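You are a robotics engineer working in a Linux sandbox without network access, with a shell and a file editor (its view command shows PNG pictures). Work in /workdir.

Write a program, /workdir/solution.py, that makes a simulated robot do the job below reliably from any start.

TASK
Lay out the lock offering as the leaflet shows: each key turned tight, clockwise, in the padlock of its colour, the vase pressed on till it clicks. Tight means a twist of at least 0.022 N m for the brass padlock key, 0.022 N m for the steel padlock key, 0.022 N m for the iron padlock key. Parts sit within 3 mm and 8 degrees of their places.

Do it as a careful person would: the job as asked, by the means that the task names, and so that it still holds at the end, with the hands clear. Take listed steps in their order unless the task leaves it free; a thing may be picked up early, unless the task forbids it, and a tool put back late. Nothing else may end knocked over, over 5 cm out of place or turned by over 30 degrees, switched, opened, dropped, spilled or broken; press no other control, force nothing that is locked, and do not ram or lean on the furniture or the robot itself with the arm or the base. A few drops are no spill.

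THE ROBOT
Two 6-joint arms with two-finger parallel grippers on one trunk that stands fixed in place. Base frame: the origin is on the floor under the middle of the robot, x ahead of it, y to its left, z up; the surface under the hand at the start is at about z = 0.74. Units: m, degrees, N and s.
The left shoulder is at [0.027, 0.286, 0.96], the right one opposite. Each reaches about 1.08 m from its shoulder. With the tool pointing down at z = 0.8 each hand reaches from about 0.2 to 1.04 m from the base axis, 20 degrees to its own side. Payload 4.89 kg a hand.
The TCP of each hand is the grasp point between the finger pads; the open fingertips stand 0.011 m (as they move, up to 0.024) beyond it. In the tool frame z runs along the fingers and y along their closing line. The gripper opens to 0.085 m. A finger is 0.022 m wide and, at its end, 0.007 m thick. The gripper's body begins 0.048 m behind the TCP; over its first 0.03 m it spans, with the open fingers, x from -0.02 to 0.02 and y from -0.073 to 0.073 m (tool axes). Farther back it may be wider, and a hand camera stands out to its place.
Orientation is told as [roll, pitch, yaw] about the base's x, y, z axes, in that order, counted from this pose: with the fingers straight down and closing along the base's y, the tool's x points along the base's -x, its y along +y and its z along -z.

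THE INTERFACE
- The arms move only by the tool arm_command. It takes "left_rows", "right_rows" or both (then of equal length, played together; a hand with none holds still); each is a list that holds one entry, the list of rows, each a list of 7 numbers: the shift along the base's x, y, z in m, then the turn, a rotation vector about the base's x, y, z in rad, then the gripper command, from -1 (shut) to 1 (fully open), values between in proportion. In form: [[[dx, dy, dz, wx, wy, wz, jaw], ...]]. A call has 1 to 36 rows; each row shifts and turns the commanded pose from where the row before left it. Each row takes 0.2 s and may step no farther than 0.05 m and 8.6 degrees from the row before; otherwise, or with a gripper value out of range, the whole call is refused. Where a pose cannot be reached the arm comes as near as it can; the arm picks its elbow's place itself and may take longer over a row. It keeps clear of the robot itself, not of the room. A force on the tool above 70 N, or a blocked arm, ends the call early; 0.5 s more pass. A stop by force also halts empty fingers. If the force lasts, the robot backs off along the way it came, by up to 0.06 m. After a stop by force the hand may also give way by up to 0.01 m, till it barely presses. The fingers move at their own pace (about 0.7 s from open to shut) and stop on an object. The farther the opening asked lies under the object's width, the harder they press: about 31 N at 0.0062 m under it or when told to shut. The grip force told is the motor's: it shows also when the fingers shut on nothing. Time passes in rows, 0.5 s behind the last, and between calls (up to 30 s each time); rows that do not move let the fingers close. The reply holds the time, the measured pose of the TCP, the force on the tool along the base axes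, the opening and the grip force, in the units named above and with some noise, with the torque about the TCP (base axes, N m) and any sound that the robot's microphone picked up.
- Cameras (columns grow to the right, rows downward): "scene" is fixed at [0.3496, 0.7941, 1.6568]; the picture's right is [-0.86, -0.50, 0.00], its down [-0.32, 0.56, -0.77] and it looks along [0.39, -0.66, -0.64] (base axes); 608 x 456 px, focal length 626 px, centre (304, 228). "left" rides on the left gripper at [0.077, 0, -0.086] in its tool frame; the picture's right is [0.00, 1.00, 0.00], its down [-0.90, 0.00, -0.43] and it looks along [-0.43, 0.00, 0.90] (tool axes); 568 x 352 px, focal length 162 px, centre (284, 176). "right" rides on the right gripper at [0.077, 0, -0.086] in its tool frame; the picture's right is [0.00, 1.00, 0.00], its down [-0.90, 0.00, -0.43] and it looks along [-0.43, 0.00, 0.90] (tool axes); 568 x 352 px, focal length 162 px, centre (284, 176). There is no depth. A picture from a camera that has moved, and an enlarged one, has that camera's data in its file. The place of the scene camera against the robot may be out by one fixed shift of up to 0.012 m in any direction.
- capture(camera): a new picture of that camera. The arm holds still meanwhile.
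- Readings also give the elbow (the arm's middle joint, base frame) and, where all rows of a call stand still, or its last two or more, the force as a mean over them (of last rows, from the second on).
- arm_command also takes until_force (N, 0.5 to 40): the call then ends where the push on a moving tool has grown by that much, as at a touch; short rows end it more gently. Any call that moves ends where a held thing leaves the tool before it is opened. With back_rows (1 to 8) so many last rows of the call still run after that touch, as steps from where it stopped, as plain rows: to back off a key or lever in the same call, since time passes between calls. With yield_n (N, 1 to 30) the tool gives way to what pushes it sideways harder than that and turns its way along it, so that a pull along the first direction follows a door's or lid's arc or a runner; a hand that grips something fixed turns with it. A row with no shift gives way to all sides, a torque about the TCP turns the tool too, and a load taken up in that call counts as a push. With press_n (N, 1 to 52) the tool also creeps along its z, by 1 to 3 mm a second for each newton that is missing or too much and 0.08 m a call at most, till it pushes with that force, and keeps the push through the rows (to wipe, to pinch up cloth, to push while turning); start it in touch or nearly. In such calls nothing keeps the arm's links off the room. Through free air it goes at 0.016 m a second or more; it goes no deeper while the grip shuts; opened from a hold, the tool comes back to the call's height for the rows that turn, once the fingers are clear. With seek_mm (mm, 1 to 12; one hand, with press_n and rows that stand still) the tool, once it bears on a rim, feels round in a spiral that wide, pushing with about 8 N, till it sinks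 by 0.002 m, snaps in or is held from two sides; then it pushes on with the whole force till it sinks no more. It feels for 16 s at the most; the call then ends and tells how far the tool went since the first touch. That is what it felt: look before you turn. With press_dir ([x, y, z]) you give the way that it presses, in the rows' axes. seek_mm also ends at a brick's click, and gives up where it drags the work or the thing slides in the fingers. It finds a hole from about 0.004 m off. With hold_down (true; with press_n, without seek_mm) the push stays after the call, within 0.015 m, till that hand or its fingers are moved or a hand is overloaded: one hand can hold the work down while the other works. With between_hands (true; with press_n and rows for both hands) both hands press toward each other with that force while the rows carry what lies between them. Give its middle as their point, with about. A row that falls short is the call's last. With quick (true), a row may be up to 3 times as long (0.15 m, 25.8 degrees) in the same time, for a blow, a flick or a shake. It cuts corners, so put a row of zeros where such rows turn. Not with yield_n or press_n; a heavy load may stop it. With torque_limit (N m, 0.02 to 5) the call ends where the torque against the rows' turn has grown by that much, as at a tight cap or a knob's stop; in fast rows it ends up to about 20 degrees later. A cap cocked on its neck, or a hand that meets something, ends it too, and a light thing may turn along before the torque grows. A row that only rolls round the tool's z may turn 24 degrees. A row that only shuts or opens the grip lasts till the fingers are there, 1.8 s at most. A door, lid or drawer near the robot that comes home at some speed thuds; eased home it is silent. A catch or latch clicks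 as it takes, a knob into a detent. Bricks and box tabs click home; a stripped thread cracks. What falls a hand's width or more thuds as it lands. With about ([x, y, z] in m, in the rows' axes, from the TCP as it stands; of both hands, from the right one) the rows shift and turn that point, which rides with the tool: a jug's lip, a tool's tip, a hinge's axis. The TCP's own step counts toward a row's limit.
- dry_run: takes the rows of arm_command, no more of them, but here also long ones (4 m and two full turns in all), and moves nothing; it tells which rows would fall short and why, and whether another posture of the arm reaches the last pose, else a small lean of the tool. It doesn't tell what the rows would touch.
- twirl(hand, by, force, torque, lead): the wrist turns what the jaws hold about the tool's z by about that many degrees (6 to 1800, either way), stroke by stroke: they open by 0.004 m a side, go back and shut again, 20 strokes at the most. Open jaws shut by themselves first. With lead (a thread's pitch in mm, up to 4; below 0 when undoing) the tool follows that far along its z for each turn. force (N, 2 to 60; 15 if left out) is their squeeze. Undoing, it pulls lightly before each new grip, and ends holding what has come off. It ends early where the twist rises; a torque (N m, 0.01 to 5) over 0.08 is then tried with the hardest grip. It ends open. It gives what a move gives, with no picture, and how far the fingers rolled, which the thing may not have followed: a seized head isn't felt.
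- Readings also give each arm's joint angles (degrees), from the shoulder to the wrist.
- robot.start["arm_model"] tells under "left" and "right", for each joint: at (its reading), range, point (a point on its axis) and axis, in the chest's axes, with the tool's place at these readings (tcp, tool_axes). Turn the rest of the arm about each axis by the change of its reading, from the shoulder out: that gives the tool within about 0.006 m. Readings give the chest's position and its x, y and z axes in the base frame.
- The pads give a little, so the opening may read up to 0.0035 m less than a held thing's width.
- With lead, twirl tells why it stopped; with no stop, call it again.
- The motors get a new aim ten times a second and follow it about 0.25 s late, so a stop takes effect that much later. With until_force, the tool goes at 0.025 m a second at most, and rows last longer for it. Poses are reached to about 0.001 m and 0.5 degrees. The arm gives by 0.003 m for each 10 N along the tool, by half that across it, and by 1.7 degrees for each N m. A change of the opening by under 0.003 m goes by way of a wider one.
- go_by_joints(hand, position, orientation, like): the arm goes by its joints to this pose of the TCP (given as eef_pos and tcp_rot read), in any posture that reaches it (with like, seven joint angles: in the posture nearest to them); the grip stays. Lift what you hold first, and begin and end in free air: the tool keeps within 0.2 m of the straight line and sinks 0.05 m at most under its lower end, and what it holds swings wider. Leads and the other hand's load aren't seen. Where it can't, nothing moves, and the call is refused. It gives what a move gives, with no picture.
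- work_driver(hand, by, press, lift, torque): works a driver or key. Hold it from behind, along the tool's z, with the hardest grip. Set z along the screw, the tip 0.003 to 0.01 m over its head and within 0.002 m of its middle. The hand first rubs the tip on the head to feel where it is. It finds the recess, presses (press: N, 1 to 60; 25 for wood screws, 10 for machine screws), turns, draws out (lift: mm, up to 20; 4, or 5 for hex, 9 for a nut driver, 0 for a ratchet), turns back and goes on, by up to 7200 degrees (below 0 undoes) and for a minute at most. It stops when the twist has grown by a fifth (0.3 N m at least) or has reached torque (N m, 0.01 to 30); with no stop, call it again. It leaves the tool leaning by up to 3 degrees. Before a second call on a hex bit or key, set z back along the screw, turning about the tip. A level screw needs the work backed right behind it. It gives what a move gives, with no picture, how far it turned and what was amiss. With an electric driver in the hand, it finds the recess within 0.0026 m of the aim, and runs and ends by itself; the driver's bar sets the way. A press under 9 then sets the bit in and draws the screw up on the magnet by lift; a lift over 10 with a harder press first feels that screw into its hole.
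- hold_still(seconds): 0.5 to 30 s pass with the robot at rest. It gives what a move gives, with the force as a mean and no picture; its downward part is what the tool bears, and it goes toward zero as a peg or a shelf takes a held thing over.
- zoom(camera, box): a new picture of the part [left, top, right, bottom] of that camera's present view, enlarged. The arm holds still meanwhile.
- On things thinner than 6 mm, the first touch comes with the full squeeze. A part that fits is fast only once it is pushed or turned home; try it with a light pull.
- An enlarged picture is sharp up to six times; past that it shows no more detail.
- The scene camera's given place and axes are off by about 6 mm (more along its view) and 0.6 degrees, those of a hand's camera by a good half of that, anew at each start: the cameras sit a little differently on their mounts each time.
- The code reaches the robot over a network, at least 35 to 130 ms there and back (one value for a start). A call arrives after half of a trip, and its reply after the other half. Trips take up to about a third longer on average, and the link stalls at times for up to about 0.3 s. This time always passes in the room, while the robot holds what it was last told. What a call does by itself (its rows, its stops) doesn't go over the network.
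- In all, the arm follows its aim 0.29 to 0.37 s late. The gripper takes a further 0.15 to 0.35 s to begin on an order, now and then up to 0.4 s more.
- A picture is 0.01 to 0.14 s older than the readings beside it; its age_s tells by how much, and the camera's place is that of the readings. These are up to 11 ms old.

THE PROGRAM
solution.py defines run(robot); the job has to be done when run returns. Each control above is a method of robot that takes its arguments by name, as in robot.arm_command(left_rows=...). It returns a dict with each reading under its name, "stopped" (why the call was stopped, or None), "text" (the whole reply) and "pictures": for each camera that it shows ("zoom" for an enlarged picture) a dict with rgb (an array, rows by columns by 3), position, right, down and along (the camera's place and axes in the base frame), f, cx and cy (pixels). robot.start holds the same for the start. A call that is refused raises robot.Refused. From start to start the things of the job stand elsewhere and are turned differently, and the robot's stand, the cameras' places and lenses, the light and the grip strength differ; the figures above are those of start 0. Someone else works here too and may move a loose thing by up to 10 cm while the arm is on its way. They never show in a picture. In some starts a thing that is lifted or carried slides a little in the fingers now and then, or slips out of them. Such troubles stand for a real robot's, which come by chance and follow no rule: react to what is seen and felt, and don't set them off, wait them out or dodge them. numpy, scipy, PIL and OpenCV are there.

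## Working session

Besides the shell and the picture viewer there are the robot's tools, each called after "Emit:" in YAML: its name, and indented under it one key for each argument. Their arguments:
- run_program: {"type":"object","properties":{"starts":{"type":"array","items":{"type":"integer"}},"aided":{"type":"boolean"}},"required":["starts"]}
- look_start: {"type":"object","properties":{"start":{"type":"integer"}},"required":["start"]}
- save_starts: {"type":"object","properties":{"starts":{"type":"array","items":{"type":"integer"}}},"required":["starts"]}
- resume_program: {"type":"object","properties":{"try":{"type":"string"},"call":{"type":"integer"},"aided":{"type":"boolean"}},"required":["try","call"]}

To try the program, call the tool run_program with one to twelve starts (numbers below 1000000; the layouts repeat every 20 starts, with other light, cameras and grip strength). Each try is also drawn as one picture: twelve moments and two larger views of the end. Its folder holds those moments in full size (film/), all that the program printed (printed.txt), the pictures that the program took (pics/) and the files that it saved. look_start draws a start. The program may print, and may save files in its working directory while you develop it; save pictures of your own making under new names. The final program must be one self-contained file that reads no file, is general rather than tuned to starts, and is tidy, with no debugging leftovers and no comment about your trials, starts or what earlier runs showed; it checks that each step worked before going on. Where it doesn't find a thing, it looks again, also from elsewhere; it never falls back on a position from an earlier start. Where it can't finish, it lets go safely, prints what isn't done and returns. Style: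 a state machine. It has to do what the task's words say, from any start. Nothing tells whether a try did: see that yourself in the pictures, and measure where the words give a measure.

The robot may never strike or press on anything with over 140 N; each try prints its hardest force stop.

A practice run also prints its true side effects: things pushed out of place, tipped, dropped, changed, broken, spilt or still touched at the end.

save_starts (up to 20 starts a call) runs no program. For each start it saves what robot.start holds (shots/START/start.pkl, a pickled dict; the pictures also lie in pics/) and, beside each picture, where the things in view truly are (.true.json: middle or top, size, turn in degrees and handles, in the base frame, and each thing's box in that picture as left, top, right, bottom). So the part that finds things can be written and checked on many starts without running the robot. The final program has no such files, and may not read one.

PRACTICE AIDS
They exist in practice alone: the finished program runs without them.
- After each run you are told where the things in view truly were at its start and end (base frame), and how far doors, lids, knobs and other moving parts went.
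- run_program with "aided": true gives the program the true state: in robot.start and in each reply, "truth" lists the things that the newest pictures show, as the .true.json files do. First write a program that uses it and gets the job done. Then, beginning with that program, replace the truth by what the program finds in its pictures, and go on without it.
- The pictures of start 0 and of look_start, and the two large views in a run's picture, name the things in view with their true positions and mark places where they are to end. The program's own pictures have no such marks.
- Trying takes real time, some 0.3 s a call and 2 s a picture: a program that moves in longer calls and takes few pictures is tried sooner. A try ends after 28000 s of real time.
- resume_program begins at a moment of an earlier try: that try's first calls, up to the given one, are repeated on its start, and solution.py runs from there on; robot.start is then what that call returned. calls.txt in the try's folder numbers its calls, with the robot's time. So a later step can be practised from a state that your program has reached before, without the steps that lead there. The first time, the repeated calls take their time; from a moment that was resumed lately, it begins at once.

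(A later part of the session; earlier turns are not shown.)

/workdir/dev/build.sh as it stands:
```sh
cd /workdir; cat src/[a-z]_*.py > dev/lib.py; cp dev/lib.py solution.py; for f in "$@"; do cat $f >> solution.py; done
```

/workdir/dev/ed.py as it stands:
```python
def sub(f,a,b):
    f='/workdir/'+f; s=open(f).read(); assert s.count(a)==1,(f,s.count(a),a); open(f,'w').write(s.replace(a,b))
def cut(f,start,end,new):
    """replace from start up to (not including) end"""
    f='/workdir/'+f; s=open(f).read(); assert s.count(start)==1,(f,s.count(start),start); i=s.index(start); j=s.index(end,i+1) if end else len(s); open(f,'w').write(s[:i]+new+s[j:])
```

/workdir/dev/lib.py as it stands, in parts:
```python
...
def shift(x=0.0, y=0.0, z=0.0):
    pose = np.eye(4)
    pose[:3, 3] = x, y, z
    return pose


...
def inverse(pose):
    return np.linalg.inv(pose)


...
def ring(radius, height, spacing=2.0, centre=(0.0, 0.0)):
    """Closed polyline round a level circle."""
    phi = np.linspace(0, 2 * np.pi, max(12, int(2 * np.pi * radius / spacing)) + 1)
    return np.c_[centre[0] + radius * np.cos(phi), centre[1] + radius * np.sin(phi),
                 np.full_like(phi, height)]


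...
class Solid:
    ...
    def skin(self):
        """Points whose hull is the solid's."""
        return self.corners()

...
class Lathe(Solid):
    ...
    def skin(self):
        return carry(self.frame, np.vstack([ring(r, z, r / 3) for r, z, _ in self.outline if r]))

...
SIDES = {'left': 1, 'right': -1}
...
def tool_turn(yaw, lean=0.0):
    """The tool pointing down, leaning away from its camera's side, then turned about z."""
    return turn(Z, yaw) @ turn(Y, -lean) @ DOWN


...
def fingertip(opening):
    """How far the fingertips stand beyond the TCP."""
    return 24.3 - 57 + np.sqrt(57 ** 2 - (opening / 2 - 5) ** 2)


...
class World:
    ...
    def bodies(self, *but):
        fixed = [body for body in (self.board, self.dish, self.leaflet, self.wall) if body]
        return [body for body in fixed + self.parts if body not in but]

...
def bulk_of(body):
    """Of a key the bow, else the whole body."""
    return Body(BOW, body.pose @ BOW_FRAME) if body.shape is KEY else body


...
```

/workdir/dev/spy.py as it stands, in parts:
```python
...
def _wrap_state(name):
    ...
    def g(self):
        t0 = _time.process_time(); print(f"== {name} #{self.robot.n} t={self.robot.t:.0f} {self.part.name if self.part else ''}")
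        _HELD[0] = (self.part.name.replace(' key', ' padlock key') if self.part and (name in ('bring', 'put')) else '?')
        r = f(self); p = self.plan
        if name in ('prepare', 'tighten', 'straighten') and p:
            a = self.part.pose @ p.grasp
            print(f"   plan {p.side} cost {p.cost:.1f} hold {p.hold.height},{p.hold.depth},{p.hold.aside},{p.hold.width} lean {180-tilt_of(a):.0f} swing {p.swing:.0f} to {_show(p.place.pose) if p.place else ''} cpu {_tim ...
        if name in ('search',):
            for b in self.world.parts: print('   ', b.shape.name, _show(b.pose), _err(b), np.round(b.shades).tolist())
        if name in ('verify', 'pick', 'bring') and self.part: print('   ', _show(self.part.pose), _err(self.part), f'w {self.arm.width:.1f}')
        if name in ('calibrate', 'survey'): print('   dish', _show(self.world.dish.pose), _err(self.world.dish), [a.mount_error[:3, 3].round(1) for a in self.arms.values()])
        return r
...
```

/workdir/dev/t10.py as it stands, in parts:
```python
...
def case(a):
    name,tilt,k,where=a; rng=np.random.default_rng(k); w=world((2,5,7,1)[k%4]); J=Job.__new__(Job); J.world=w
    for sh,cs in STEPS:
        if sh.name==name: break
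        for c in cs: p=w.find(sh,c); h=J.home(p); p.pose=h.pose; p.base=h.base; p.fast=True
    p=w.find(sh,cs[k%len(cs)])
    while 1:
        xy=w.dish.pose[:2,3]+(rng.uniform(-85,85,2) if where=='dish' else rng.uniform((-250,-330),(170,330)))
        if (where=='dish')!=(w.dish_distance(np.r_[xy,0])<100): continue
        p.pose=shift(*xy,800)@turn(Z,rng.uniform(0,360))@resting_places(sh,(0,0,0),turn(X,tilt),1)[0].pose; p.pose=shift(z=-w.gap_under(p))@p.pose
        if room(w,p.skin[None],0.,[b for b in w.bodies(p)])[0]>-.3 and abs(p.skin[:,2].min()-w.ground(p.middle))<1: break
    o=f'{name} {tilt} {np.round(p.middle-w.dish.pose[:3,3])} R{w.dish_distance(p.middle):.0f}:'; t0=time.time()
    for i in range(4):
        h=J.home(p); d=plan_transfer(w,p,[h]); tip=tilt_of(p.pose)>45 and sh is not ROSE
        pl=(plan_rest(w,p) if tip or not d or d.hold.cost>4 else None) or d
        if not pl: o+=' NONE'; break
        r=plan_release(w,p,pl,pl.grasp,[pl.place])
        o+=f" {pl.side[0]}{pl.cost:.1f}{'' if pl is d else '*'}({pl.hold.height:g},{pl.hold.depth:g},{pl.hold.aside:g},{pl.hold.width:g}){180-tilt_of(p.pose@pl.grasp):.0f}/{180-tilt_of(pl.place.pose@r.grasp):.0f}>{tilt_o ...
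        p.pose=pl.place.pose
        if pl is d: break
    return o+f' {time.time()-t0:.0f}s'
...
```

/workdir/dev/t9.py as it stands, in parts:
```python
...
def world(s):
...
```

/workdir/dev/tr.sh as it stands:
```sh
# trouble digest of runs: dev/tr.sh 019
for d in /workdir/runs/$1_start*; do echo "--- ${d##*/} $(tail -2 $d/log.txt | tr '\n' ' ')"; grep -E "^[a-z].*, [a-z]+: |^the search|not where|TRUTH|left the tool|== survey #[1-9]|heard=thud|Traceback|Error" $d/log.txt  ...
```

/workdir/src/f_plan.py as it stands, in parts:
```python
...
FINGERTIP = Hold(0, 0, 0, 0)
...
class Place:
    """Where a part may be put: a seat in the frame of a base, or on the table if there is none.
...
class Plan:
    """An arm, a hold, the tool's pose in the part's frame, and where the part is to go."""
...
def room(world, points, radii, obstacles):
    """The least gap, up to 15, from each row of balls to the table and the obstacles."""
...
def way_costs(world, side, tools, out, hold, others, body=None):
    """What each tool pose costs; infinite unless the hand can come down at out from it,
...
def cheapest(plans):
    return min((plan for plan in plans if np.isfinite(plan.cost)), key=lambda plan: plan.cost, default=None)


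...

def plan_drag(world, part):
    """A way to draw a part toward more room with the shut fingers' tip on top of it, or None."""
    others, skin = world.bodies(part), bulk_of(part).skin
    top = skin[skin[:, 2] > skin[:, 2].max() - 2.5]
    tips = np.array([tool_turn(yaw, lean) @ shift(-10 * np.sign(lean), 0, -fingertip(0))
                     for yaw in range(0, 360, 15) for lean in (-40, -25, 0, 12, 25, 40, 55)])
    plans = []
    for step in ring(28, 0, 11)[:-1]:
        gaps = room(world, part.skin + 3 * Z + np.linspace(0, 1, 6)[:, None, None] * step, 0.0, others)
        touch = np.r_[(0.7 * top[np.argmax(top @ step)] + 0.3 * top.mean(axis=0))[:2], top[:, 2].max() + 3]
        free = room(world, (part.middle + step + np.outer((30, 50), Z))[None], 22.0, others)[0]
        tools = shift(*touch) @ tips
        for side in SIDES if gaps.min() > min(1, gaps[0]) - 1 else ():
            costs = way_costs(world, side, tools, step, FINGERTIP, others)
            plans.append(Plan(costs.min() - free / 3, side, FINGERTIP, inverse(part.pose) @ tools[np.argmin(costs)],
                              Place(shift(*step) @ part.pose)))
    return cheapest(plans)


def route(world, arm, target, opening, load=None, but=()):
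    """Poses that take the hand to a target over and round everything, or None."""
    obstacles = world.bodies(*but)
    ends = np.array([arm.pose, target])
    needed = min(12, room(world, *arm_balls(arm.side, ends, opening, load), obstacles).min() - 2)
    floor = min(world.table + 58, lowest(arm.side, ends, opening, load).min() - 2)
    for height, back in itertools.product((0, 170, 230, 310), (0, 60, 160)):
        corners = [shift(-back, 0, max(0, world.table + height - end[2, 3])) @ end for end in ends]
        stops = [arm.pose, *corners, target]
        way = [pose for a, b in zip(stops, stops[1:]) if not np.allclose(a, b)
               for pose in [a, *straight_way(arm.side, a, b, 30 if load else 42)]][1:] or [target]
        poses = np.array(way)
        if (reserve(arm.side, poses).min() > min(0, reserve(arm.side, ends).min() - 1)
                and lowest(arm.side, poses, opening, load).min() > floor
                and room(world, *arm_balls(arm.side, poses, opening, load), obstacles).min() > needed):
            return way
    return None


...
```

```bash
cd /workdir/dev && python3 - <<'E'
from ed import *
F='src/f_plan.py'
cut(F,'def plan_drag(','def route(','''def plan_drag(world, part):
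    """A way to draw a part toward more room with the shut fingers' tip on top of it, or None."""
    others, bulk = world.bodies(part), bulk_of(part)
    tips = np.array([tool_turn(yaw, lean) @ shift(-10 * np.sign(lean), 0, -fingertip(0))
                     for yaw in range(0, 360, 15) for lean in (-40, -25, 0, 12, 25, 40, 55)])
    for length, moving, touched in ((28, part, bulk), (28, part, part), (12, bulk, bulk)):
        top = touched.skin[touched.skin[:, 2] > touched.skin[:, 2].max() - 2.5]
        plans = []
        for step in length * ring(1, 0, np.pi / 8)[:-1]:
            gaps = room(world, moving.skin + 3 * Z + np.linspace(0, 1, 6)[:, None, None] * step, 0.0, others)
            free = room(world, (part.middle + step + np.outer((30, 50), Z))[None], 22.0, others)[0]
            touch = 0.7 * top[np.argmax(top @ step)] + 0.3 * top.mean(axis=0)
            tools = shift(*touch[:2], top[:, 2].max() + 3) @ tips
            for side in SIDES if gaps.min() > min(1, gaps[0]) - 1 else ():
                costs = way_costs(world, side, tools, step, FINGERTIP, others)
                grasp = inverse(part.pose) @ tools[np.argmin(costs)]
                plans.append(Plan(costs.min() - free / 3, side, FINGERTIP, grasp, Place(shift(*step) @ part.pose)))
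        if cheapest(plans):
            return cheapest(plans)
    return None


''')
sub('dev/t10.py',"or d\n        if not pl: o+=' NONE'; break\n","or d or plan_drag(w,p)\n        if not pl: o+=' NONE'; break\n        if pl.hold is FINGERTIP: o+=f' drag{(pl.place.pose-p.pose)[:2,3].round()}'; p.pose=pl.place.pose; continue\n")
sub('dev/spy.py',"('prepare', 'tighten', 'straighten')","('prepare', 'tighten', 'straighten')") 
E
cd .. && sh dev/build.sh && cd dev;  export OMP_NUM_THREADS=1; python3 r5.py iron | grep  "drag\|NONE"; python3 t10.py key 94 16 dish | cut -c1-150; cd ..; sh dev/build.sh dev/spy.py
```

```text
17:242  padlock key t94 R127 z12: drag l-3.7 12 [  0. -28.] r6.4*(34,1.5,-9.5,24.6,0)4/4>94 l11.8*(34,1.5,9.5,24.6,0)49/45>0 18s
18:257  padlock key t94 R109 z12: drag l0.3 12 [ 11. -26.] l6.3*(3.5,1.1,0,14.4,0)3/4>94 r11.8*(34,1.5,9.5,24.6,0)49/45>0 18s
key 94 [-67.  22.  22.] R71: drag[ 11. -26.] l14.9*(34,1.4,9.5,24.6)49/49>94 l11.8*(34,1.5,9.5,24.6)49/45>0 l0.6(34,12,0,24.6)15/15>0 19s
key 94 [ 52. -40.  22.] R65: r8.8*(3.5,1.1,9,14.4)12/12>94 r12.5*(34,1.5,9.5,24.6)49/45>0 r0.6(34,12,0,24.6)15/15>0 5s
key 94 [-61.   9.  22.] R62: NONE 13s
key 94 [-24.  37.  22.] R44: drag[11. -5.] drag[-12.   0.] drag[-11.  26.] drag[26. 11.] 49s
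key 94 [-55.  19.  22.] R58: r12.1*(34,1.5,9.5,24.6)49/45>0 l0.6(34,12,0,24.6)15/15>0 1s
key 94 [17. 39. 22.] R42: drag[  5. -11.] l10.9*(34,1.4,-9.5,24.6)26/26>94 l11.8*(34,1.5,9.5,24.6)42/52>0 r0.6(34,12,0,24.6)15/15>0 19s
key 94 [ 30. -29.  22.] R41: drag[  0. -28.] drag[-11.  26.] drag[ 11. -26.] drag[-11.  26.] 51s
key 94 [50. 21. 22.] R54: l9.3*(34,1.5,-9.5,24.6)19/19>94 l11.8*(34,1.5,9.5,24.6)49/45>0 r0.6(34,12,0,24.6)15/15>0 5s
key 94 [ 15. -67.  22.] R69: drag[-12.   0.] drag[12.  0.] drag[-12.   0.] drag[12.  0.] 50s
key 94 [ 11. -75.  23.] R75: drag[11.  5.] drag[20. 20.] drag[-20. -20.] drag[20. 20.] 47s
key 94 [ 18. -28.  22.] R34: drag[11. -5.] l10.6*(23.1,1.3,-8,46.2)16/16>94 l12.9*(34,1.5,-9.5,24.6)42/52>0 r0.6(34,12,0,24.6)15/15>0 17s
key 94 [-8. 64. 22.] R64: drag[ 5. 11.] drag[-20. -20.] l7.5*(3.5,1.1,-9,14.4)19/19>94 l11.8*(34,1.5,9.5,24.6)49/45>0 31s
key 94 [ 16. -43.  22.] R45: drag[11. -5.] drag[-20. -20.] drag[26. 11.] l9.3*(3.5,1.1,-9,14.4)19/19>94 45s
key 94 [-54.  43.  22.] R69: drag[-11.  -5.] drag[ 5. 11.] drag[-11. -26.] drag[ 11. -26.] 49s
key 94 [  4. -18.  22.] R18: drag[-11.   5.] drag[ 26. -11.] drag[ 11. -26.] l8.4*(3.5,1.1,-9,14.4)11/11>94 42s
key 94 [63. 11. 22.] R64: l9.1*(34,1.4,9.5,24.6)11/11>94 l11.8*(34,1.5,9.5,24.6)49/45>0 r0.6(34,12,0,24.6)15/15>0 5s
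```

Emit:
run_program:
  starts: [100,101,104,105,108,109,113,116,118]
  aided: true

```text
start 100: the program ran to its end; ended at 2838 s after 1346 calls; force stops 0; side effects: none; picture: runs/025_start100/film.png
truly, at the start (base frame, m): copper lock dish middle [0.835, -0.035, 0.769], turned -90.0 degrees; brass padlock middle [0.918, 0.135, 0.758], turned 70.0 degrees; steel padlock middle [0.701, 0.124, 0.757], turned -80.0 degrees; iron padlock middle [0.746, 0.223, 0.758], turned -75.0 degrees; kumkum cup middle [0.995, -0.28, 0.754], turned 68.0 degrees; turmeric cup middle [0.604, -0.13, 0.754], turned -28.0 degrees; rice cup middle [0.709, -0.384, 0.754], turned 26.0 degrees; pink rose middle [0.681, 0.011, 0.766], turned 67.0 degrees; brass padlock key middle [0.927, -0.23, 0.775], turned -90.0 degrees; steel padlock key middle [0.927, -0.275, 0.775], turned -90.0 degrees; iron padlock key middle [0.927, -0.185, 0.775], turned -90.0 degrees; brass bud vase middle [0.619, -0.196, 0.761], turned 20.0 degrees
truly, at the end (base frame, m): copper lock dish middle [0.831, -0.035, 0.769], turned -90.0 degrees; brass padlock middle [0.888, -0.035, 0.776], turned 0.0 degrees; steel padlock middle [0.803, 0.014, 0.776], turned 120.0 degrees; iron padlock middle [0.802, -0.085, 0.776], turned -118.0 degrees; kumkum cup middle [0.863, 0.019, 0.781], turned -77.0 degrees; turmeric cup middle [0.863, -0.09, 0.781], turned -30.0 degrees; rice cup middle [0.769, -0.036, 0.781], turned 25.0 degrees; pink rose middle [0.831, -0.035, 0.817], turned 39.0 degrees; brass padlock key middle [0.878, -0.035, 0.795], turned -2.0 degrees; steel padlock key middle [0.808, 0.006, 0.795], turned 133.0 degrees; iron padlock key middle [0.807, -0.076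, 0.795], turned 61.0 degrees; brass bud vase middle [0.831, -0.035, 0.792], turned 19.0 degrees
Not done: steel key calls 1345 t 2838 cpu 309

start 101: the program ran to its end; ended at 1209 s after 588 calls; force stops 0; side effects: none; picture: runs/025_start101/film.png
truly, at the start (base frame, m): copper lock dish middle [0.711, -0.014, 0.769], turned 90.0 degrees; brass padlock middle [0.787, 0.207, 0.758], turned -129.0 degrees; steel padlock middle [0.668, 0.22, 0.758], turned 67.0 degrees; iron padlock middle [0.481, 0.027, 0.749], turned -148.0 degrees; kumkum cup middle [0.652, -0.222, 0.763], turned -99.0 degrees; turmeric cup middle [0.477, -0.038, 0.754], turned 177.0 degrees; rice cup middle [0.952, -0.27, 0.754], turned 141.0 degrees; pink rose middle [0.637, -0.335, 0.766], turned -168.0 degrees; brass padlock key middle [0.777, -0.23, 0.775], turned -90.0 degrees; steel padlock key middle [0.777, -0.275, 0.775], turned -90.0 degrees; iron padlock key middle [0.777, -0.185, 0.775], turned -90.0 degrees; brass bud vase middle [0.568, 0.12, 0.769], turned 80.0 degrees; blue felt board middle [0.685, -0.035, 0.754], turned -90.0 degrees
truly, at the end (base frame, m): copper lock dish middle [0.711, -0.014, 0.769], turned 90.0 degrees; brass padlock middle [0.654, -0.015, 0.776], turned -179.0 degrees; steel padlock middle [0.739, -0.063, 0.776], turned -57.0 degrees; iron padlock middle [0.738, 0.036, 0.776], turned 60.0 degrees; kumkum cup middle [0.68, -0.068, 0.781], turned -97.0 degrees; turmeric cup middle [0.679, 0.041, 0.781], turned 177.0 degrees; rice cup middle [0.774, -0.014, 0.781], turned 157.0 degrees; pink rose middle [0.71, -0.014, 0.817], turned -176.0 degrees; brass padlock key middle [0.664, -0.015, 0.795], turned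 -1.0 degrees; steel padlock key middle [0.734, -0.055, 0.795], turned 124.0 degrees; iron padlock key middle [0.733, 0.027, 0.795], turned 61.0 degrees; brass bud vase middle [0.711, -0.014, 0.792], turned 81.0 degrees
The lock offering is laid out. calls 587 t 1209 cpu 69

start 104: the program ran to its end; ended at 1329 s after 714 calls; force stops 0; side effects: none; picture: runs/025_start104/film.png
truly, at the start (base frame, m): copper lock dish middle [0.8, 0.069, 0.769], turned -90.0 degrees; brass padlock middle [0.861, 0.35, 0.755], turned -48.0 degrees; steel padlock middle [0.701, 0.297, 0.758], turned -50.0 degrees; iron padlock middle [0.586, 0.062, 0.749], turned 176.0 degrees; kumkum cup middle [0.955, -0.193, 0.754], turned 112.0 degrees; turmeric cup middle [0.734, -0.234, 0.754], turned -6.0 degrees; rice cup middle [0.563, -0.233, 0.754], turned 150.0 degrees; pink rose middle [0.672, -0.117, 0.775], turned 88.0 degrees; brass padlock key middle [0.891, -0.126, 0.775], turned -90.0 degrees; steel padlock key middle [0.891, -0.171, 0.775], turned -90.0 degrees; iron padlock key middle [0.892, -0.081, 0.775], turned -90.0 degrees; brass bud vase middle [0.787, -0.256, 0.761], turned 131.0 degrees; blue felt board middle [0.8, 0.069, 0.754], turned -90.0 degrees
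truly, at the end (base frame, m): copper lock dish middle [0.799, 0.07, 0.769], turned -91.0 degrees; brass padlock middle [0.856, 0.07, 0.776], turned 0.0 degrees; steel padlock middle [0.772, 0.119, 0.776], turned 119.0 degrees; iron padlock middle [0.77, 0.021, 0.776], turned -119.0 degrees; kumkum cup middle [0.831, 0.124, 0.781], turned 77.0 degrees; turmeric cup middle [0.83, 0.016, 0.781], turned -46.0 degrees; rice cup middle [0.737, 0.071, 0.781], turned 164.0 degrees; pink rose middle [0.8, 0.071, 0.817], turned 116.0 degrees; brass padlock key middle [0.846, 0.07, 0.795], turned -180.0 degrees; steel padlock key middle [0.777, 0.111, 0.795], turned 119.0 degrees; iron padlock key middle [0.775, 0.029, 0.795], turned 62.0 degrees; brass bud vase middle [0.799, 0.07, 0.792], turned 131.0 degrees
The lock offering is laid out. calls 713 t 1329 cpu 72

start 105: the program ran to its end; ended at 1146 s after 615 calls; force stops 0; side effects: none; picture: runs/025_start105/film.png
truly, at the start (base frame, m): copper lock dish middle [0.74, -0.078, 0.769], turned -90.0 degrees; brass padlock middle [0.53, 0.05, 0.749], turned 115.0 degrees; steel padlock middle [0.743, 0.151, 0.758], turned -131.0 degrees; iron padlock middle [0.663, 0.156, 0.758], turned -121.0 degrees; kumkum cup middle [0.668, -0.28, 0.763], turned -175.0 degrees; turmeric cup middle [0.56, -0.238, 0.754], turned -164.0 degrees; rice cup middle [0.658, -0.379, 0.754], turned -152.0 degrees; pink rose middle [0.54, -0.101, 0.766], turned 153.0 degrees; brass padlock key middle [0.833, -0.272, 0.775], turned -90.0 degrees; steel padlock key middle [0.834, -0.317, 0.775], turned -90.0 degrees; iron padlock key middle [0.833, -0.227, 0.775], turned -90.0 degrees; brass bud vase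 middle [0.809, -0.397, 0.761], turned -8.0 degrees; blue felt board middle [0.74, -0.078, 0.754], turned -90.0 degrees
truly, at the end (base frame, m): copper lock dish middle [0.741, -0.077, 0.769], turned -90.0 degrees; brass padlock middle [0.797, -0.077, 0.776], turned 0.0 degrees; steel padlock middle [0.711, -0.028, 0.776], turned 121.0 degrees; iron padlock middle [0.712, -0.126, 0.776], turned -120.0 degrees; kumkum cup middle [0.772, -0.022, 0.781], turned -175.0 degrees; turmeric cup middle [0.773, -0.131, 0.781], turned -164.0 degrees; rice cup middle [0.677, -0.077, 0.781], turned -152.0 degrees; pink rose middle [0.741, -0.077, 0.817], turned 139.0 degrees; brass padlock key middle [0.787, -0.077, 0.795], turned 0.0 degrees; steel padlock key middle [0.716, -0.037, 0.795], turned 120.0 degrees; iron padlock key middle [0.717, -0.118, 0.795], turned 60.0 degrees; brass bud vase middle [0.741, -0.077, 0.792], turned -23.0 degrees
The lock offering is laid out. calls 614 t 1146 cpu 76

start 108: the program ran to its end; ended at 1123 s after 574 calls; force stops 0; side effects: none; picture: runs/025_start108/film.png
truly, at the start (base frame, m): copper lock dish middle [0.785, 0.015, 0.769], turned -90.0 degrees; brass padlock middle [0.783, 0.246, 0.758], turned 107.0 degrees; steel padlock middle [0.61, 0.095, 0.749], turned 56.0 degrees; iron padlock middle [0.554, -0.004, 0.749], turned -176.0 degrees; kumkum cup middle [0.779, -0.197, 0.763], turned 19.0 degrees; turmeric cup middle [0.661, -0.303, 0.754], turned 59.0 degrees; rice cup middle [0.621, -0.137, 0.754], turned -90.0 degrees; pink rose middle [0.628, 0.01, 0.766], turned 119.0 degrees; brass padlock key middle [0.877, -0.18, 0.775], turned -90.0 degrees; steel padlock key middle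 [0.877, -0.225, 0.775], turned -90.0 degrees; iron padlock key middle [0.877, -0.135, 0.775], turned -90.0 degrees; brass bud vase middle [0.557, -0.251, 0.761], turned 85.0 degrees
truly, at the end (base frame, m): copper lock dish middle [0.784, 0.016, 0.769], turned -90.0 degrees; brass padlock middle [0.841, 0.015, 0.776], turned -1.0 degrees; steel padlock middle [0.757, 0.065, 0.776], turned 120.0 degrees; iron padlock middle [0.756, -0.033, 0.776], turned -120.0 degrees; kumkum cup middle [0.816, 0.07, 0.781], turned 78.0 degrees; turmeric cup middle [0.815, -0.04, 0.781], turned 58.0 degrees; rice cup middle [0.722, 0.016, 0.781], turned -87.0 degrees; pink rose middle [0.785, 0.017, 0.817], turned 139.0 degrees; brass padlock key middle [0.831, 0.015, 0.795], turned -179.0 degrees; steel padlock key middle [0.762, 0.056, 0.795], turned 120.0 degrees; iron padlock key middle [0.76, -0.024, 0.795], turned 62.0 degrees; brass bud vase middle [0.784, 0.016, 0.792], turned 84.0 degrees
The lock offering is laid out. calls 573 t 1123 cpu 52

start 109: the program ran to its end; ended at 1055 s after 619 calls; force stops 0; side effects: none; picture: runs/025_start109/film.png
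truly, at the start (base frame, m): copper lock dish middle [0.635, 0.015, 0.769], turned -90.0 degrees; brass padlock middle [0.753, 0.241, 0.758], turned 105.0 degrees; steel padlock middle [0.662, 0.264, 0.758], turned 166.0 degrees; iron padlock middle [0.56, 0.215, 0.758], turned 116.0 degrees; kumkum cup middle [0.528, -0.273, 0.754], turned 3.0 degrees; turmeric cup middle [0.668, -0.16, 0.763], turned -14.0 degrees; rice cup middle [0.491, 0.095, 0.754], turned 179.0 degrees; pink rose middle [0.453, -0.191, 0.766], turned 13.0 degrees; brass padlock key middle [0.727, -0.18, 0.775], turned -90.0 degrees; steel padlock key middle [0.727, -0.225, 0.775], turned -90.0 degrees; iron padlock key middle [0.727, -0.135, 0.775], turned -90.0 degrees; brass bud vase middle [0.465, -0.085, 0.761], turned -108.0 degrees; blue felt board middle [0.635, 0.015, 0.754], turned -90.0 degrees
truly, at the end (base frame, m): copper lock dish middle [0.634, 0.016, 0.769], turned -90.0 degrees; brass padlock middle [0.692, 0.015, 0.776], turned 1.0 degrees; steel padlock middle [0.606, 0.064, 0.776], turned 120.0 degrees; iron padlock middle [0.606, -0.034, 0.776], turned -121.0 degrees; kumkum cup middle [0.666, 0.071, 0.781], turned 4.0 degrees; turmeric cup middle [0.666, -0.039, 0.781], turned -14.0 degrees; rice cup middle [0.571, 0.016, 0.781], turned 179.0 degrees; pink rose middle [0.634, 0.015, 0.817], turned 29.0 degrees; brass padlock key middle [0.682, 0.015, 0.795], turned 2.0 degrees; steel padlock key middle [0.611, 0.056, 0.795], turned 121.0 degrees; iron padlock key middle [0.611, -0.026, 0.795], turned 59.0 degrees; brass bud vase middle [0.634, 0.016, 0.792], turned -108.0 degrees
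The lock offering is laid out. calls 618 t 1055 cpu 61

start 113: the program ran to its end; ended at 1284 s after 677 calls; force stops 0; side effects: none; picture: runs/025_start113/film.png
truly, at the start (base frame, m): copper lock dish middle [0.835, 0.065, 0.769], turned -90.0 degrees; brass padlock middle [0.915, 0.277, 0.758], turned 41.0 degrees; steel padlock middle [0.597, 0.128, 0.749], turned 79.0 degrees; iron padlock middle [0.573, 0.017, 0.749], turned -124.0 degrees; kumkum cup middle [0.865, -0.253, 0.754], turned 26.0 degrees; turmeric cup middle [0.803, -0.178, 0.763], turned 25.0 degrees; rice cup middle [0.727, -0.142, 0.763], turned -9.0 degrees; pink rose middle [0.802, -0.257, 0.766], turned -151.0 degrees; brass padlock key middle [0.927, -0.13, 0.775], turned -90.0 degrees; steel padlock key middle [0.927, -0.175, 0.775], turned -90.0 degrees; iron padlock key middle [0.927, -0.085, 0.775], turned -90.0 degrees; brass bud vase middle [1.066, -0.2, 0.761], turned 96.0 degrees; blue felt board middle [0.835, 0.065, 0.754], turned -90.0 degrees
truly, at the end (base frame, m): copper lock dish middle [0.835, 0.064, 0.769], turned -90.0 degrees; brass padlock middle [0.892, 0.064, 0.776], turned -1.0 degrees; steel padlock middle [0.807, 0.113, 0.776], turned 120.0 degrees; iron padlock middle [0.807, 0.015, 0.776], turned -122.0 degrees; kumkum cup middle [0.868, 0.119, 0.781], turned 145.0 degrees; turmeric cup middle [0.867, 0.009, 0.781], turned 100.0 degrees; rice cup middle [0.773, 0.064, 0.781], turned -10.0 degrees; pink rose middle [0.836, 0.064, 0.817], turned -51.0 degrees; brass padlock key middle [0.882, 0.064, 0.795], turned -1.0 degrees; steel padlock key middle [0.812, 0.104, 0.795], turned 121.0 degrees; iron padlock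 key middle [0.812, 0.023, 0.795], turned 58.0 degrees; brass bud vase middle [0.835, 0.064, 0.792], turned 140.0 degrees
The lock offering is laid out. calls 676 t 1284 cpu 56

start 116: the program ran to its end; ended at 1076 s after 606 calls; force stops 0; side effects: none; picture: runs/025_start116/film.png
truly, at the start (base frame, m): copper lock dish middle [0.685, -0.035, 0.769], turned -90.0 degrees; brass padlock middle [0.658, 0.163, 0.758], turned -139.0 degrees; steel padlock middle [0.581, 0.23, 0.758], turned 100.0 degrees; iron padlock middle [0.79, 0.222, 0.758], turned -171.0 degrees; kumkum cup middle [0.432, -0.153, 0.754], turned -89.0 degrees; turmeric cup middle [0.901, -0.284, 0.754], turned -103.0 degrees; rice cup middle [0.706, -0.34, 0.754], turned 69.0 degrees; pink rose middle [0.644, -0.356, 0.766], turned -40.0 degrees; brass padlock key middle [0.777, -0.23, 0.775], turned -90.0 degrees; steel padlock key middle [0.777, -0.275, 0.775], turned -90.0 degrees; iron padlock key middle [0.777, -0.185, 0.775], turned -90.0 degrees; brass bud vase middle [0.531, -0.045, 0.761], turned -59.0 degrees; blue felt board middle [0.685, -0.035, 0.754], turned -90.0 degrees
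truly, at the end (base frame, m): copper lock dish middle [0.685, -0.034, 0.769], turned -90.0 degrees; brass padlock middle [0.741, -0.035, 0.776], turned 0.0 degrees; steel padlock middle [0.657, 0.015, 0.776], turned 121.0 degrees; iron padlock middle [0.656, -0.084, 0.776], turned -118.0 degrees; kumkum cup middle [0.717, 0.021, 0.781], turned -87.0 degrees; turmeric cup middle [0.716, -0.088, 0.781], turned -103.0 degrees; rice cup middle [0.622, -0.033, 0.781], turned 69.0 degrees; pink rose middle [0.685, -0.035, 0.817], turned -41.0 degrees; brass padlock key middle [0.731, -0.035, 0.795], turned -178.0 degrees; steel padlock key middle [0.662, 0.007, 0.795], turned 120.0 degrees; iron padlock key middle [0.661, -0.075, 0.795], turned 63.0 degrees; brass bud vase middle [0.685, -0.034, 0.792], turned -59.0 degrees
The lock offering is laid out. calls 605 t 1076 cpu 60

start 118: the program ran to its end; ended at 1231 s after 679 calls; force stops 0; side effects: none; picture: runs/025_start118/film.png
truly, at the start (base frame, m): copper lock dish middle [0.685, 0.065, 0.769], turned -90.0 degrees; brass padlock middle [0.589, 0.348, 0.752], turned 57.0 degrees; steel padlock middle [0.486, 0.173, 0.749], turned 122.0 degrees; iron padlock middle [0.576, 0.215, 0.758], turned -11.0 degrees; kumkum cup middle [0.496, 0.104, 0.754], turned -3.0 degrees; turmeric cup middle [0.418, 0.053, 0.754], turned -144.0 degrees; rice cup middle [0.685, -0.103, 0.763], turned 178.0 degrees; pink rose middle [0.641, -0.241, 0.766], turned -4.0 degrees; brass padlock key middle [0.777, -0.13, 0.775], turned -90.0 degrees; steel padlock key middle [0.777, -0.175, 0.775], turned -90.0 degrees; iron padlock key middle [0.777, -0.085, 0.775], turned -90.0 degrees; brass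 bud vase middle [0.858, -0.145, 0.751], turned 76.0 degrees; blue felt board middle [0.685, 0.065, 0.754], turned -90.0 degrees; lock offering leaflet middle [0.939, 0.081, 0.873], turned -87.0 degrees
truly, at the end (base frame, m): copper lock dish middle [0.685, 0.065, 0.769], turned -90.0 degrees; brass padlock middle [0.742, 0.065, 0.776], turned 0.0 degrees; steel padlock middle [0.656, 0.114, 0.776], turned 120.0 degrees; iron padlock middle [0.656, 0.016, 0.776], turned -120.0 degrees; kumkum cup middle [0.717, 0.119, 0.781], turned 16.0 degrees; turmeric cup middle [0.716, 0.01, 0.781], turned -143.0 degrees; rice cup middle [0.622, 0.065, 0.781], turned -178.0 degrees; pink rose middle [0.684, 0.065, 0.817], turned -35.0 degrees; brass padlock key middle [0.732, 0.065, 0.795], turned 1.0 degrees; steel padlock key middle [0.661, 0.105, 0.795], turned 120.0 degrees; iron padlock key middle [0.661, 0.024, 0.795], turned 60.0 degrees; brass bud vase middle [0.685, 0.065, 0.792], turned 69.0 degrees
The lock offering is laid out. calls 678 t 1231 cpu 70
```

```bash
cd /workdir; sh dev/tr.sh 025 12 170; grep -n "steel key\|steel padlock" runs/025_start100/log.txt | grep -v "^.*==\|TRUTH" | cut -c1-170 | head -50
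```

```text
--- 025_start100 Not done: steel key calls 1345 t 2838 cpu 309 
      1    TRUTH steel padlock [0.806, 0.015, 0.776] y121.0 t0 -> [0.806, 0.015, 0.784] y121.0 t0
      1    TRUTH steel padlock [0.806, 0.015, 0.784] y121.0 t0 -> [0.808, 0.017, 0.79] y121.0 t1
      1    TRUTH steel padlock [0.806, 0.015, 0.79] y121.0 t4 -> [0.806, 0.015, 0.777] y121.0 t4
      1    TRUTH steel padlock [0.805, 0.014, 0.776] y124.0 t2 -> [0.803, 0.015, 0.782] y124.0 t2
      1 steel key, put: it stays 2.2 mm above its place
      1    TRUTH steel padlock [0.804, 0.015, 0.839] y124.0 t2 -> [0.924, -0.268, 0.826] y94.0 t2
      1    TRUTH steel padlock [0.923, -0.266, 0.774] y99.0 t2 -> [0.924, -0.264, 0.783] y99.0 t2
      1    TRUTH steel padlock [0.924, -0.264, 0.783] y99.0 t2 -> [0.923, -0.265, 0.774] y99.0 t1
      1    TRUTH steel padlock [0.923, -0.265, 0.774] y102.0 t0 -> [0.923, -0.264, 0.782] y101.0 t0
      1    TRUTH steel padlock [0.923, -0.264, 0.782] y101.0 t0 -> [0.924, -0.264, 0.774] y101.0 t0
      1    TRUTH steel padlock [0.923, -0.265, 0.774] y108.0 t0 -> [0.924, -0.265, 0.78] y108.0 t0
      1    TRUTH steel padlock [0.924, -0.265, 0.78] y108.0 t0 -> [0.921, -0.265, 0.774] y108.0 t0
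--- 025_start101 The lock offering is laid out. calls 587 t 1209 cpu 69 
--- 025_start104 The lock offering is laid out. calls 713 t 1329 cpu 72 
      1    TRUTH turmeric cup [0.734, -0.233, 0.825] y-7.0 t85 -> [0.564, -0.001, 0.824] y-46.0 t1
--- 025_start105 The lock offering is laid out. calls 614 t 1146 cpu 76 
      1    TRUTH pink rose [0.54, -0.101, 0.766] y153.0 t0 -> [0.551, -0.064, 0.752] y162.0 t68
      1    #48 stop=None heard=thud F=[-0.2, 0.0, -0.6] M=[0.04, 0.01, 0.0] z=0.8482 w=0.0853
      1    #553 stop=stopped in row 10 (right hand): the held thing left the tool; the commanded heard=None F=[-0.5, 0.2, 0.2] M=[-0.02, -0.04, 0.0] z=0.8499 w=0.0001
      1 vase, pick: it slipped out of the fingers
--- 025_start108 The lock offering is laid out. calls 573 t 1123 cpu 52 
--- 025_start109 The lock offering is laid out. calls 618 t 1055 cpu 61 
      1    TRUTH steel padlock [0.662, 0.264, 0.758] y166.0 t0 -> [0.61, 0.248, 0.758] y167.0 t0
      1 steel padlock, pick: the fingers closed to 0.0 mm
--- 025_start113 The lock offering is laid out. calls 676 t 1284 cpu 56 
      1    #139 stop=stopped in row 10 (left hand): the held thing left the tool; the commanded  heard=None F=[0.4, 0.4, -0.1] M=[-0.02, -0.01, 0.01] z=0.8501 w=0.0
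      1 brass padlock, pick: it slipped out of the fingers
--- 025_start116 The lock offering is laid out. calls 605 t 1076 cpu 60 
--- 025_start118 The lock offering is laid out. calls 678 t 1231 cpu 70 
15:    key (926.1,-274.4,755.5) yaw 90.2 tilt 1.2  err [-1.4  0.6  3.6] [steel padlock key yaw -90.0 tilt 0] [[124.0, 106.0, 98.0], [123.0, 110.0, 107.0]]
25:    padlock (703.1,134.4,748.3) yaw -79.2 tilt 26.3  err [-0.2  0.7  0.2] [steel padlock yaw -80.0 tilt 26] [[241.0, 243.0, 233.0], [220.0, 219.0, 210.0]]
65:    (701.7,134.3,818.8) yaw -79.6 tilt 26.2  err [-0.7 -0.5  0.8] [steel padlock yaw -81.0 tilt 26] w 40.1
67:   load 0.85 d [-1.5  1.3 -1.8] rot [-0.3  0.4  0.6] err [-2.1  0.6  3. ] [steel padlock yaw 120.0 tilt 0]
69:    (808.8,4.9,844.1) yaw 119.5 tilt 0.2  err [-2.1  0.6  3. ] [steel padlock yaw 120.0 tilt 0] w 40.1
71:   load 0.87 d [-0.2  0.2 -0. ] rot [-0.   0.1 -0.1] err [-1.9  0.   2.9] [steel padlock yaw 120.0 tilt 0]
76:steel padlock: 0.4 mm off, -0.9 mm up, tilted 0.4, turned 0.6
77:    (811.3,5.9,766.8) yaw 120.4 tilt 0.5  err [-0.7  0.5 -0.2] [steel padlock yaw 120.0 tilt 0] w 85.2
82:    (926.5,-273.7,835.9) yaw 89.5 tilt 1.2  err [-1.   0.2  4. ] [steel padlock key yaw -90.0 tilt 0] w 25.0
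84:   load 0.57 d [ 0.9  0.8 -0.6] rot [0.3 1.3 0.2] err [-1.6  0.7  3.4] [steel padlock key yaw -59.0 tilt 2]
86:    (810.8,4.5,842.3) yaw 120.2 tilt 1.6  err [-1.6  0.7  3.4] [steel padlock key yaw -59.0 tilt 2] w 25.0
88:   load 0.54 d [ 0.3  0.1 -0.1] rot [-0.2 -0.1 -0.3] err [-2.5 -0.2  4.4] [steel padlock key yaw -59.0 tilt 0]
91:   load 0.49 d [-0.4  0.1  0.6] rot [ 0.2  1.2 -0.4] err [-1.   1.2  3.3] [steel padlock key yaw -59.0 tilt 0]
94:   load 0.48 d [-0.  -0.   0.1] rot [-0.  -0.1 -0.7] err [-1.9  0.5  3. ] [steel padlock key yaw -59.0 tilt 1]
100:   load 0.42 d [-2.4  0.2  0.6] rot [ 0.1 -3.4  0.2] err [-0.3  1.1  3.3] [steel padlock key yaw -59.0 tilt 1]
105:steel key, put: it stays 2.2 mm above its place
109:   load 0.47 d [-3.1 -1.4 -0.4] rot [ 0.9 -5.   0.2] err [0.7 0.6 2.8] [steel padlock key yaw -91.0 tilt 2]
111:    (926.9,-277.0,825.8) yaw 89.4 tilt 5.5  err [0.7 0.6 2.8] [steel padlock key yaw -91.0 tilt 2] w 25.0
113:   load 0.55 d [ 0.4 -0.4  0.3] rot [0.4 0.7 0.4] err [0.6 0.3 2.7] [steel padlock key yaw -90.0 tilt 4]
118:   load 0.48 d [-0.8 -0.  -0.1] rot [ 0.1 -1.2 -0.4] err [0.3 0.7 3.2] [steel padlock key yaw -90.0 tilt 1]
123:   load 0.51 d [-0.9  0.1  0.1] rot [-0.6 -1.6  0.1] err [1.1 0.7 2.4] [steel padlock key yaw -90.0 tilt 0]
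128:   load 0.51 d [-0.1  0.3  0.1] rot [-0.2 -1.2 -0.1] err [-0.3  0.6  2.2] [steel padlock key yaw -90.0 tilt 0]
132:steel key, put: it stays 18.5 mm above its place
135:   load 0.52 d [-1.   0.2 -0.1] rot [-0.1 -2.1 -0. ] err [-0.1  0.1  2.3] [steel padlock key yaw -90.0 tilt 0]
137:    (927.9,-273.0,825.2) yaw 89.7 tilt 2.4  err [-0.1  0.1  2.3] [steel padlock key yaw -90.0 tilt 0] w 25.0
142:   load 0.48 d [ 0.4 -0.1 -0. ] rot [-0.   0.7  0.1] err [-0.4  0.7  2.9] [steel padlock key yaw -90.0 tilt 2]
147:   load 0.50 d [-0.7 -0.2 -0.4] rot [ 0.  -1.2 -0.4] err [-0.5  0.1  3.2] [steel padlock key yaw -89.0 tilt 0]
152:   load 0.52 d [-0.1  0.1 -0.5] rot [ 0.1 -1.1  0.2] err [-0.4  0.6  3.1] [steel padlock key yaw -90.0 tilt 0]
156:steel key, put: it stays 19.2 mm above its place
159:   load 0.59 d [-0.2 -0.1  0.2] rot [ 0.1 -0.8  0. ] err [-1.3  0.3  2.7] [steel padlock key yaw -89.0 tilt 0]
161:    (927.3,-273.7,825.6) yaw 90.4 tilt 1.4  err [-1.3  0.3  3.7] [steel padlock key yaw -89.0 tilt 0] w 25.0
169:   load 0.52 d [-0.4  0.2 -0.4] rot [-0.1 -0.7 -0.1] err [-1.1  0.3  3.4] [steel padlock key yaw -90.0 tilt 1]
174:   load 0.55 d [-1.  -0.  -0.3] rot [ 0.2 -2.  -0.3] err [-0.5  0.3  3.4] [steel padlock key yaw -90.0 tilt 0]
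178:steel key, put: it stays 19.5 mm above its place
181:   load 0.60 d [ 0.6 -0.1  0.1] rot [0.1 0.7 0.4] err [-1.7  0.3  2.8] [steel padlock key yaw -90.0 tilt 0]
183:    (926.1,-273.7,824.7) yaw 89.6 tilt 0.4  err [-1.7  0.3  2.8] [steel padlock key yaw -90.0 tilt 0] w 25.0
185:   load 0.59 d [-1.1 -0.  -0. ] rot [-0.1 -1.2 -0.4] err [-0.6  1.   3. ] [steel padlock key yaw -90.0 tilt 1]
190:   load 0.53 d [-1.1 -0.  -0.1] rot [-0.1 -1.7 -0.1] err [-1.   0.6  2.9] [steel padlock key yaw -90.0 tilt 0]
195:   load 0.54 d [-0.4  0.2 -0.3] rot [ 0.1 -1.1 -0. ] err [-0.6  1.   3. ] [steel padlock key yaw -90.0 tilt 0]
202:steel key, put: it stays inf mm above its place
205:   load 0.59 d [-0.4  0.1  0.3] rot [-0.2 -0.9 -0.4] err [-0.9  0.7  3.3] [steel padlock key yaw -90.0 tilt 0]
207:    (927.6,-273.3,825.2) yaw 90.6 tilt 1.5  err [-0.9  0.7  3.3] [steel padlock key yaw -90.0 tilt 0] w 25.0
209:   load 0.59 d [-0.2 -0.   0.1] rot [-0.1 -0.   0.2] err [-0.7  0.5  2.5] [steel padlock key yaw -90.0 tilt 1]
214:   load 0.53 d [-0.5 -0.4 -0.2] rot [-0.3 -1.2  0.2] err [-1.   0.9  2.6] [steel padlock key yaw -90.0 tilt 1]
219:   load 0.54 d [-0.9  0.2 -0.2] rot [ 0.1 -1.6  0.2] err [-0.4  0.5  2.7] [steel padlock key yaw -90.0 tilt 0]
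224:   load 0.56 d [-0.2  0.1 -0.5] rot [ 0.5 -0.9  0.1] err [-1.2  1.   3.9] [steel padlock key yaw -90.0 tilt 0]
228:steel key, put: it stays 18.8 mm above its place
236:    (927.0,-273.5,774.3) yaw 91.0 tilt 4.2  err [-0.7  0.7  4.3] [steel padlock key yaw -90.0 tilt 0] w 85.1
468:steel padlock: not where it was
507:    key (927.0,-273.5,774.3) yaw 91.0 tilt 4.2  err [0.3 0.7 4.3] [steel padlock key yaw -90.0 tilt 0] [[124.0, 106.0, 98.0], [123.0, 110.0, 107.0], [133.0, 133.0, 12
```

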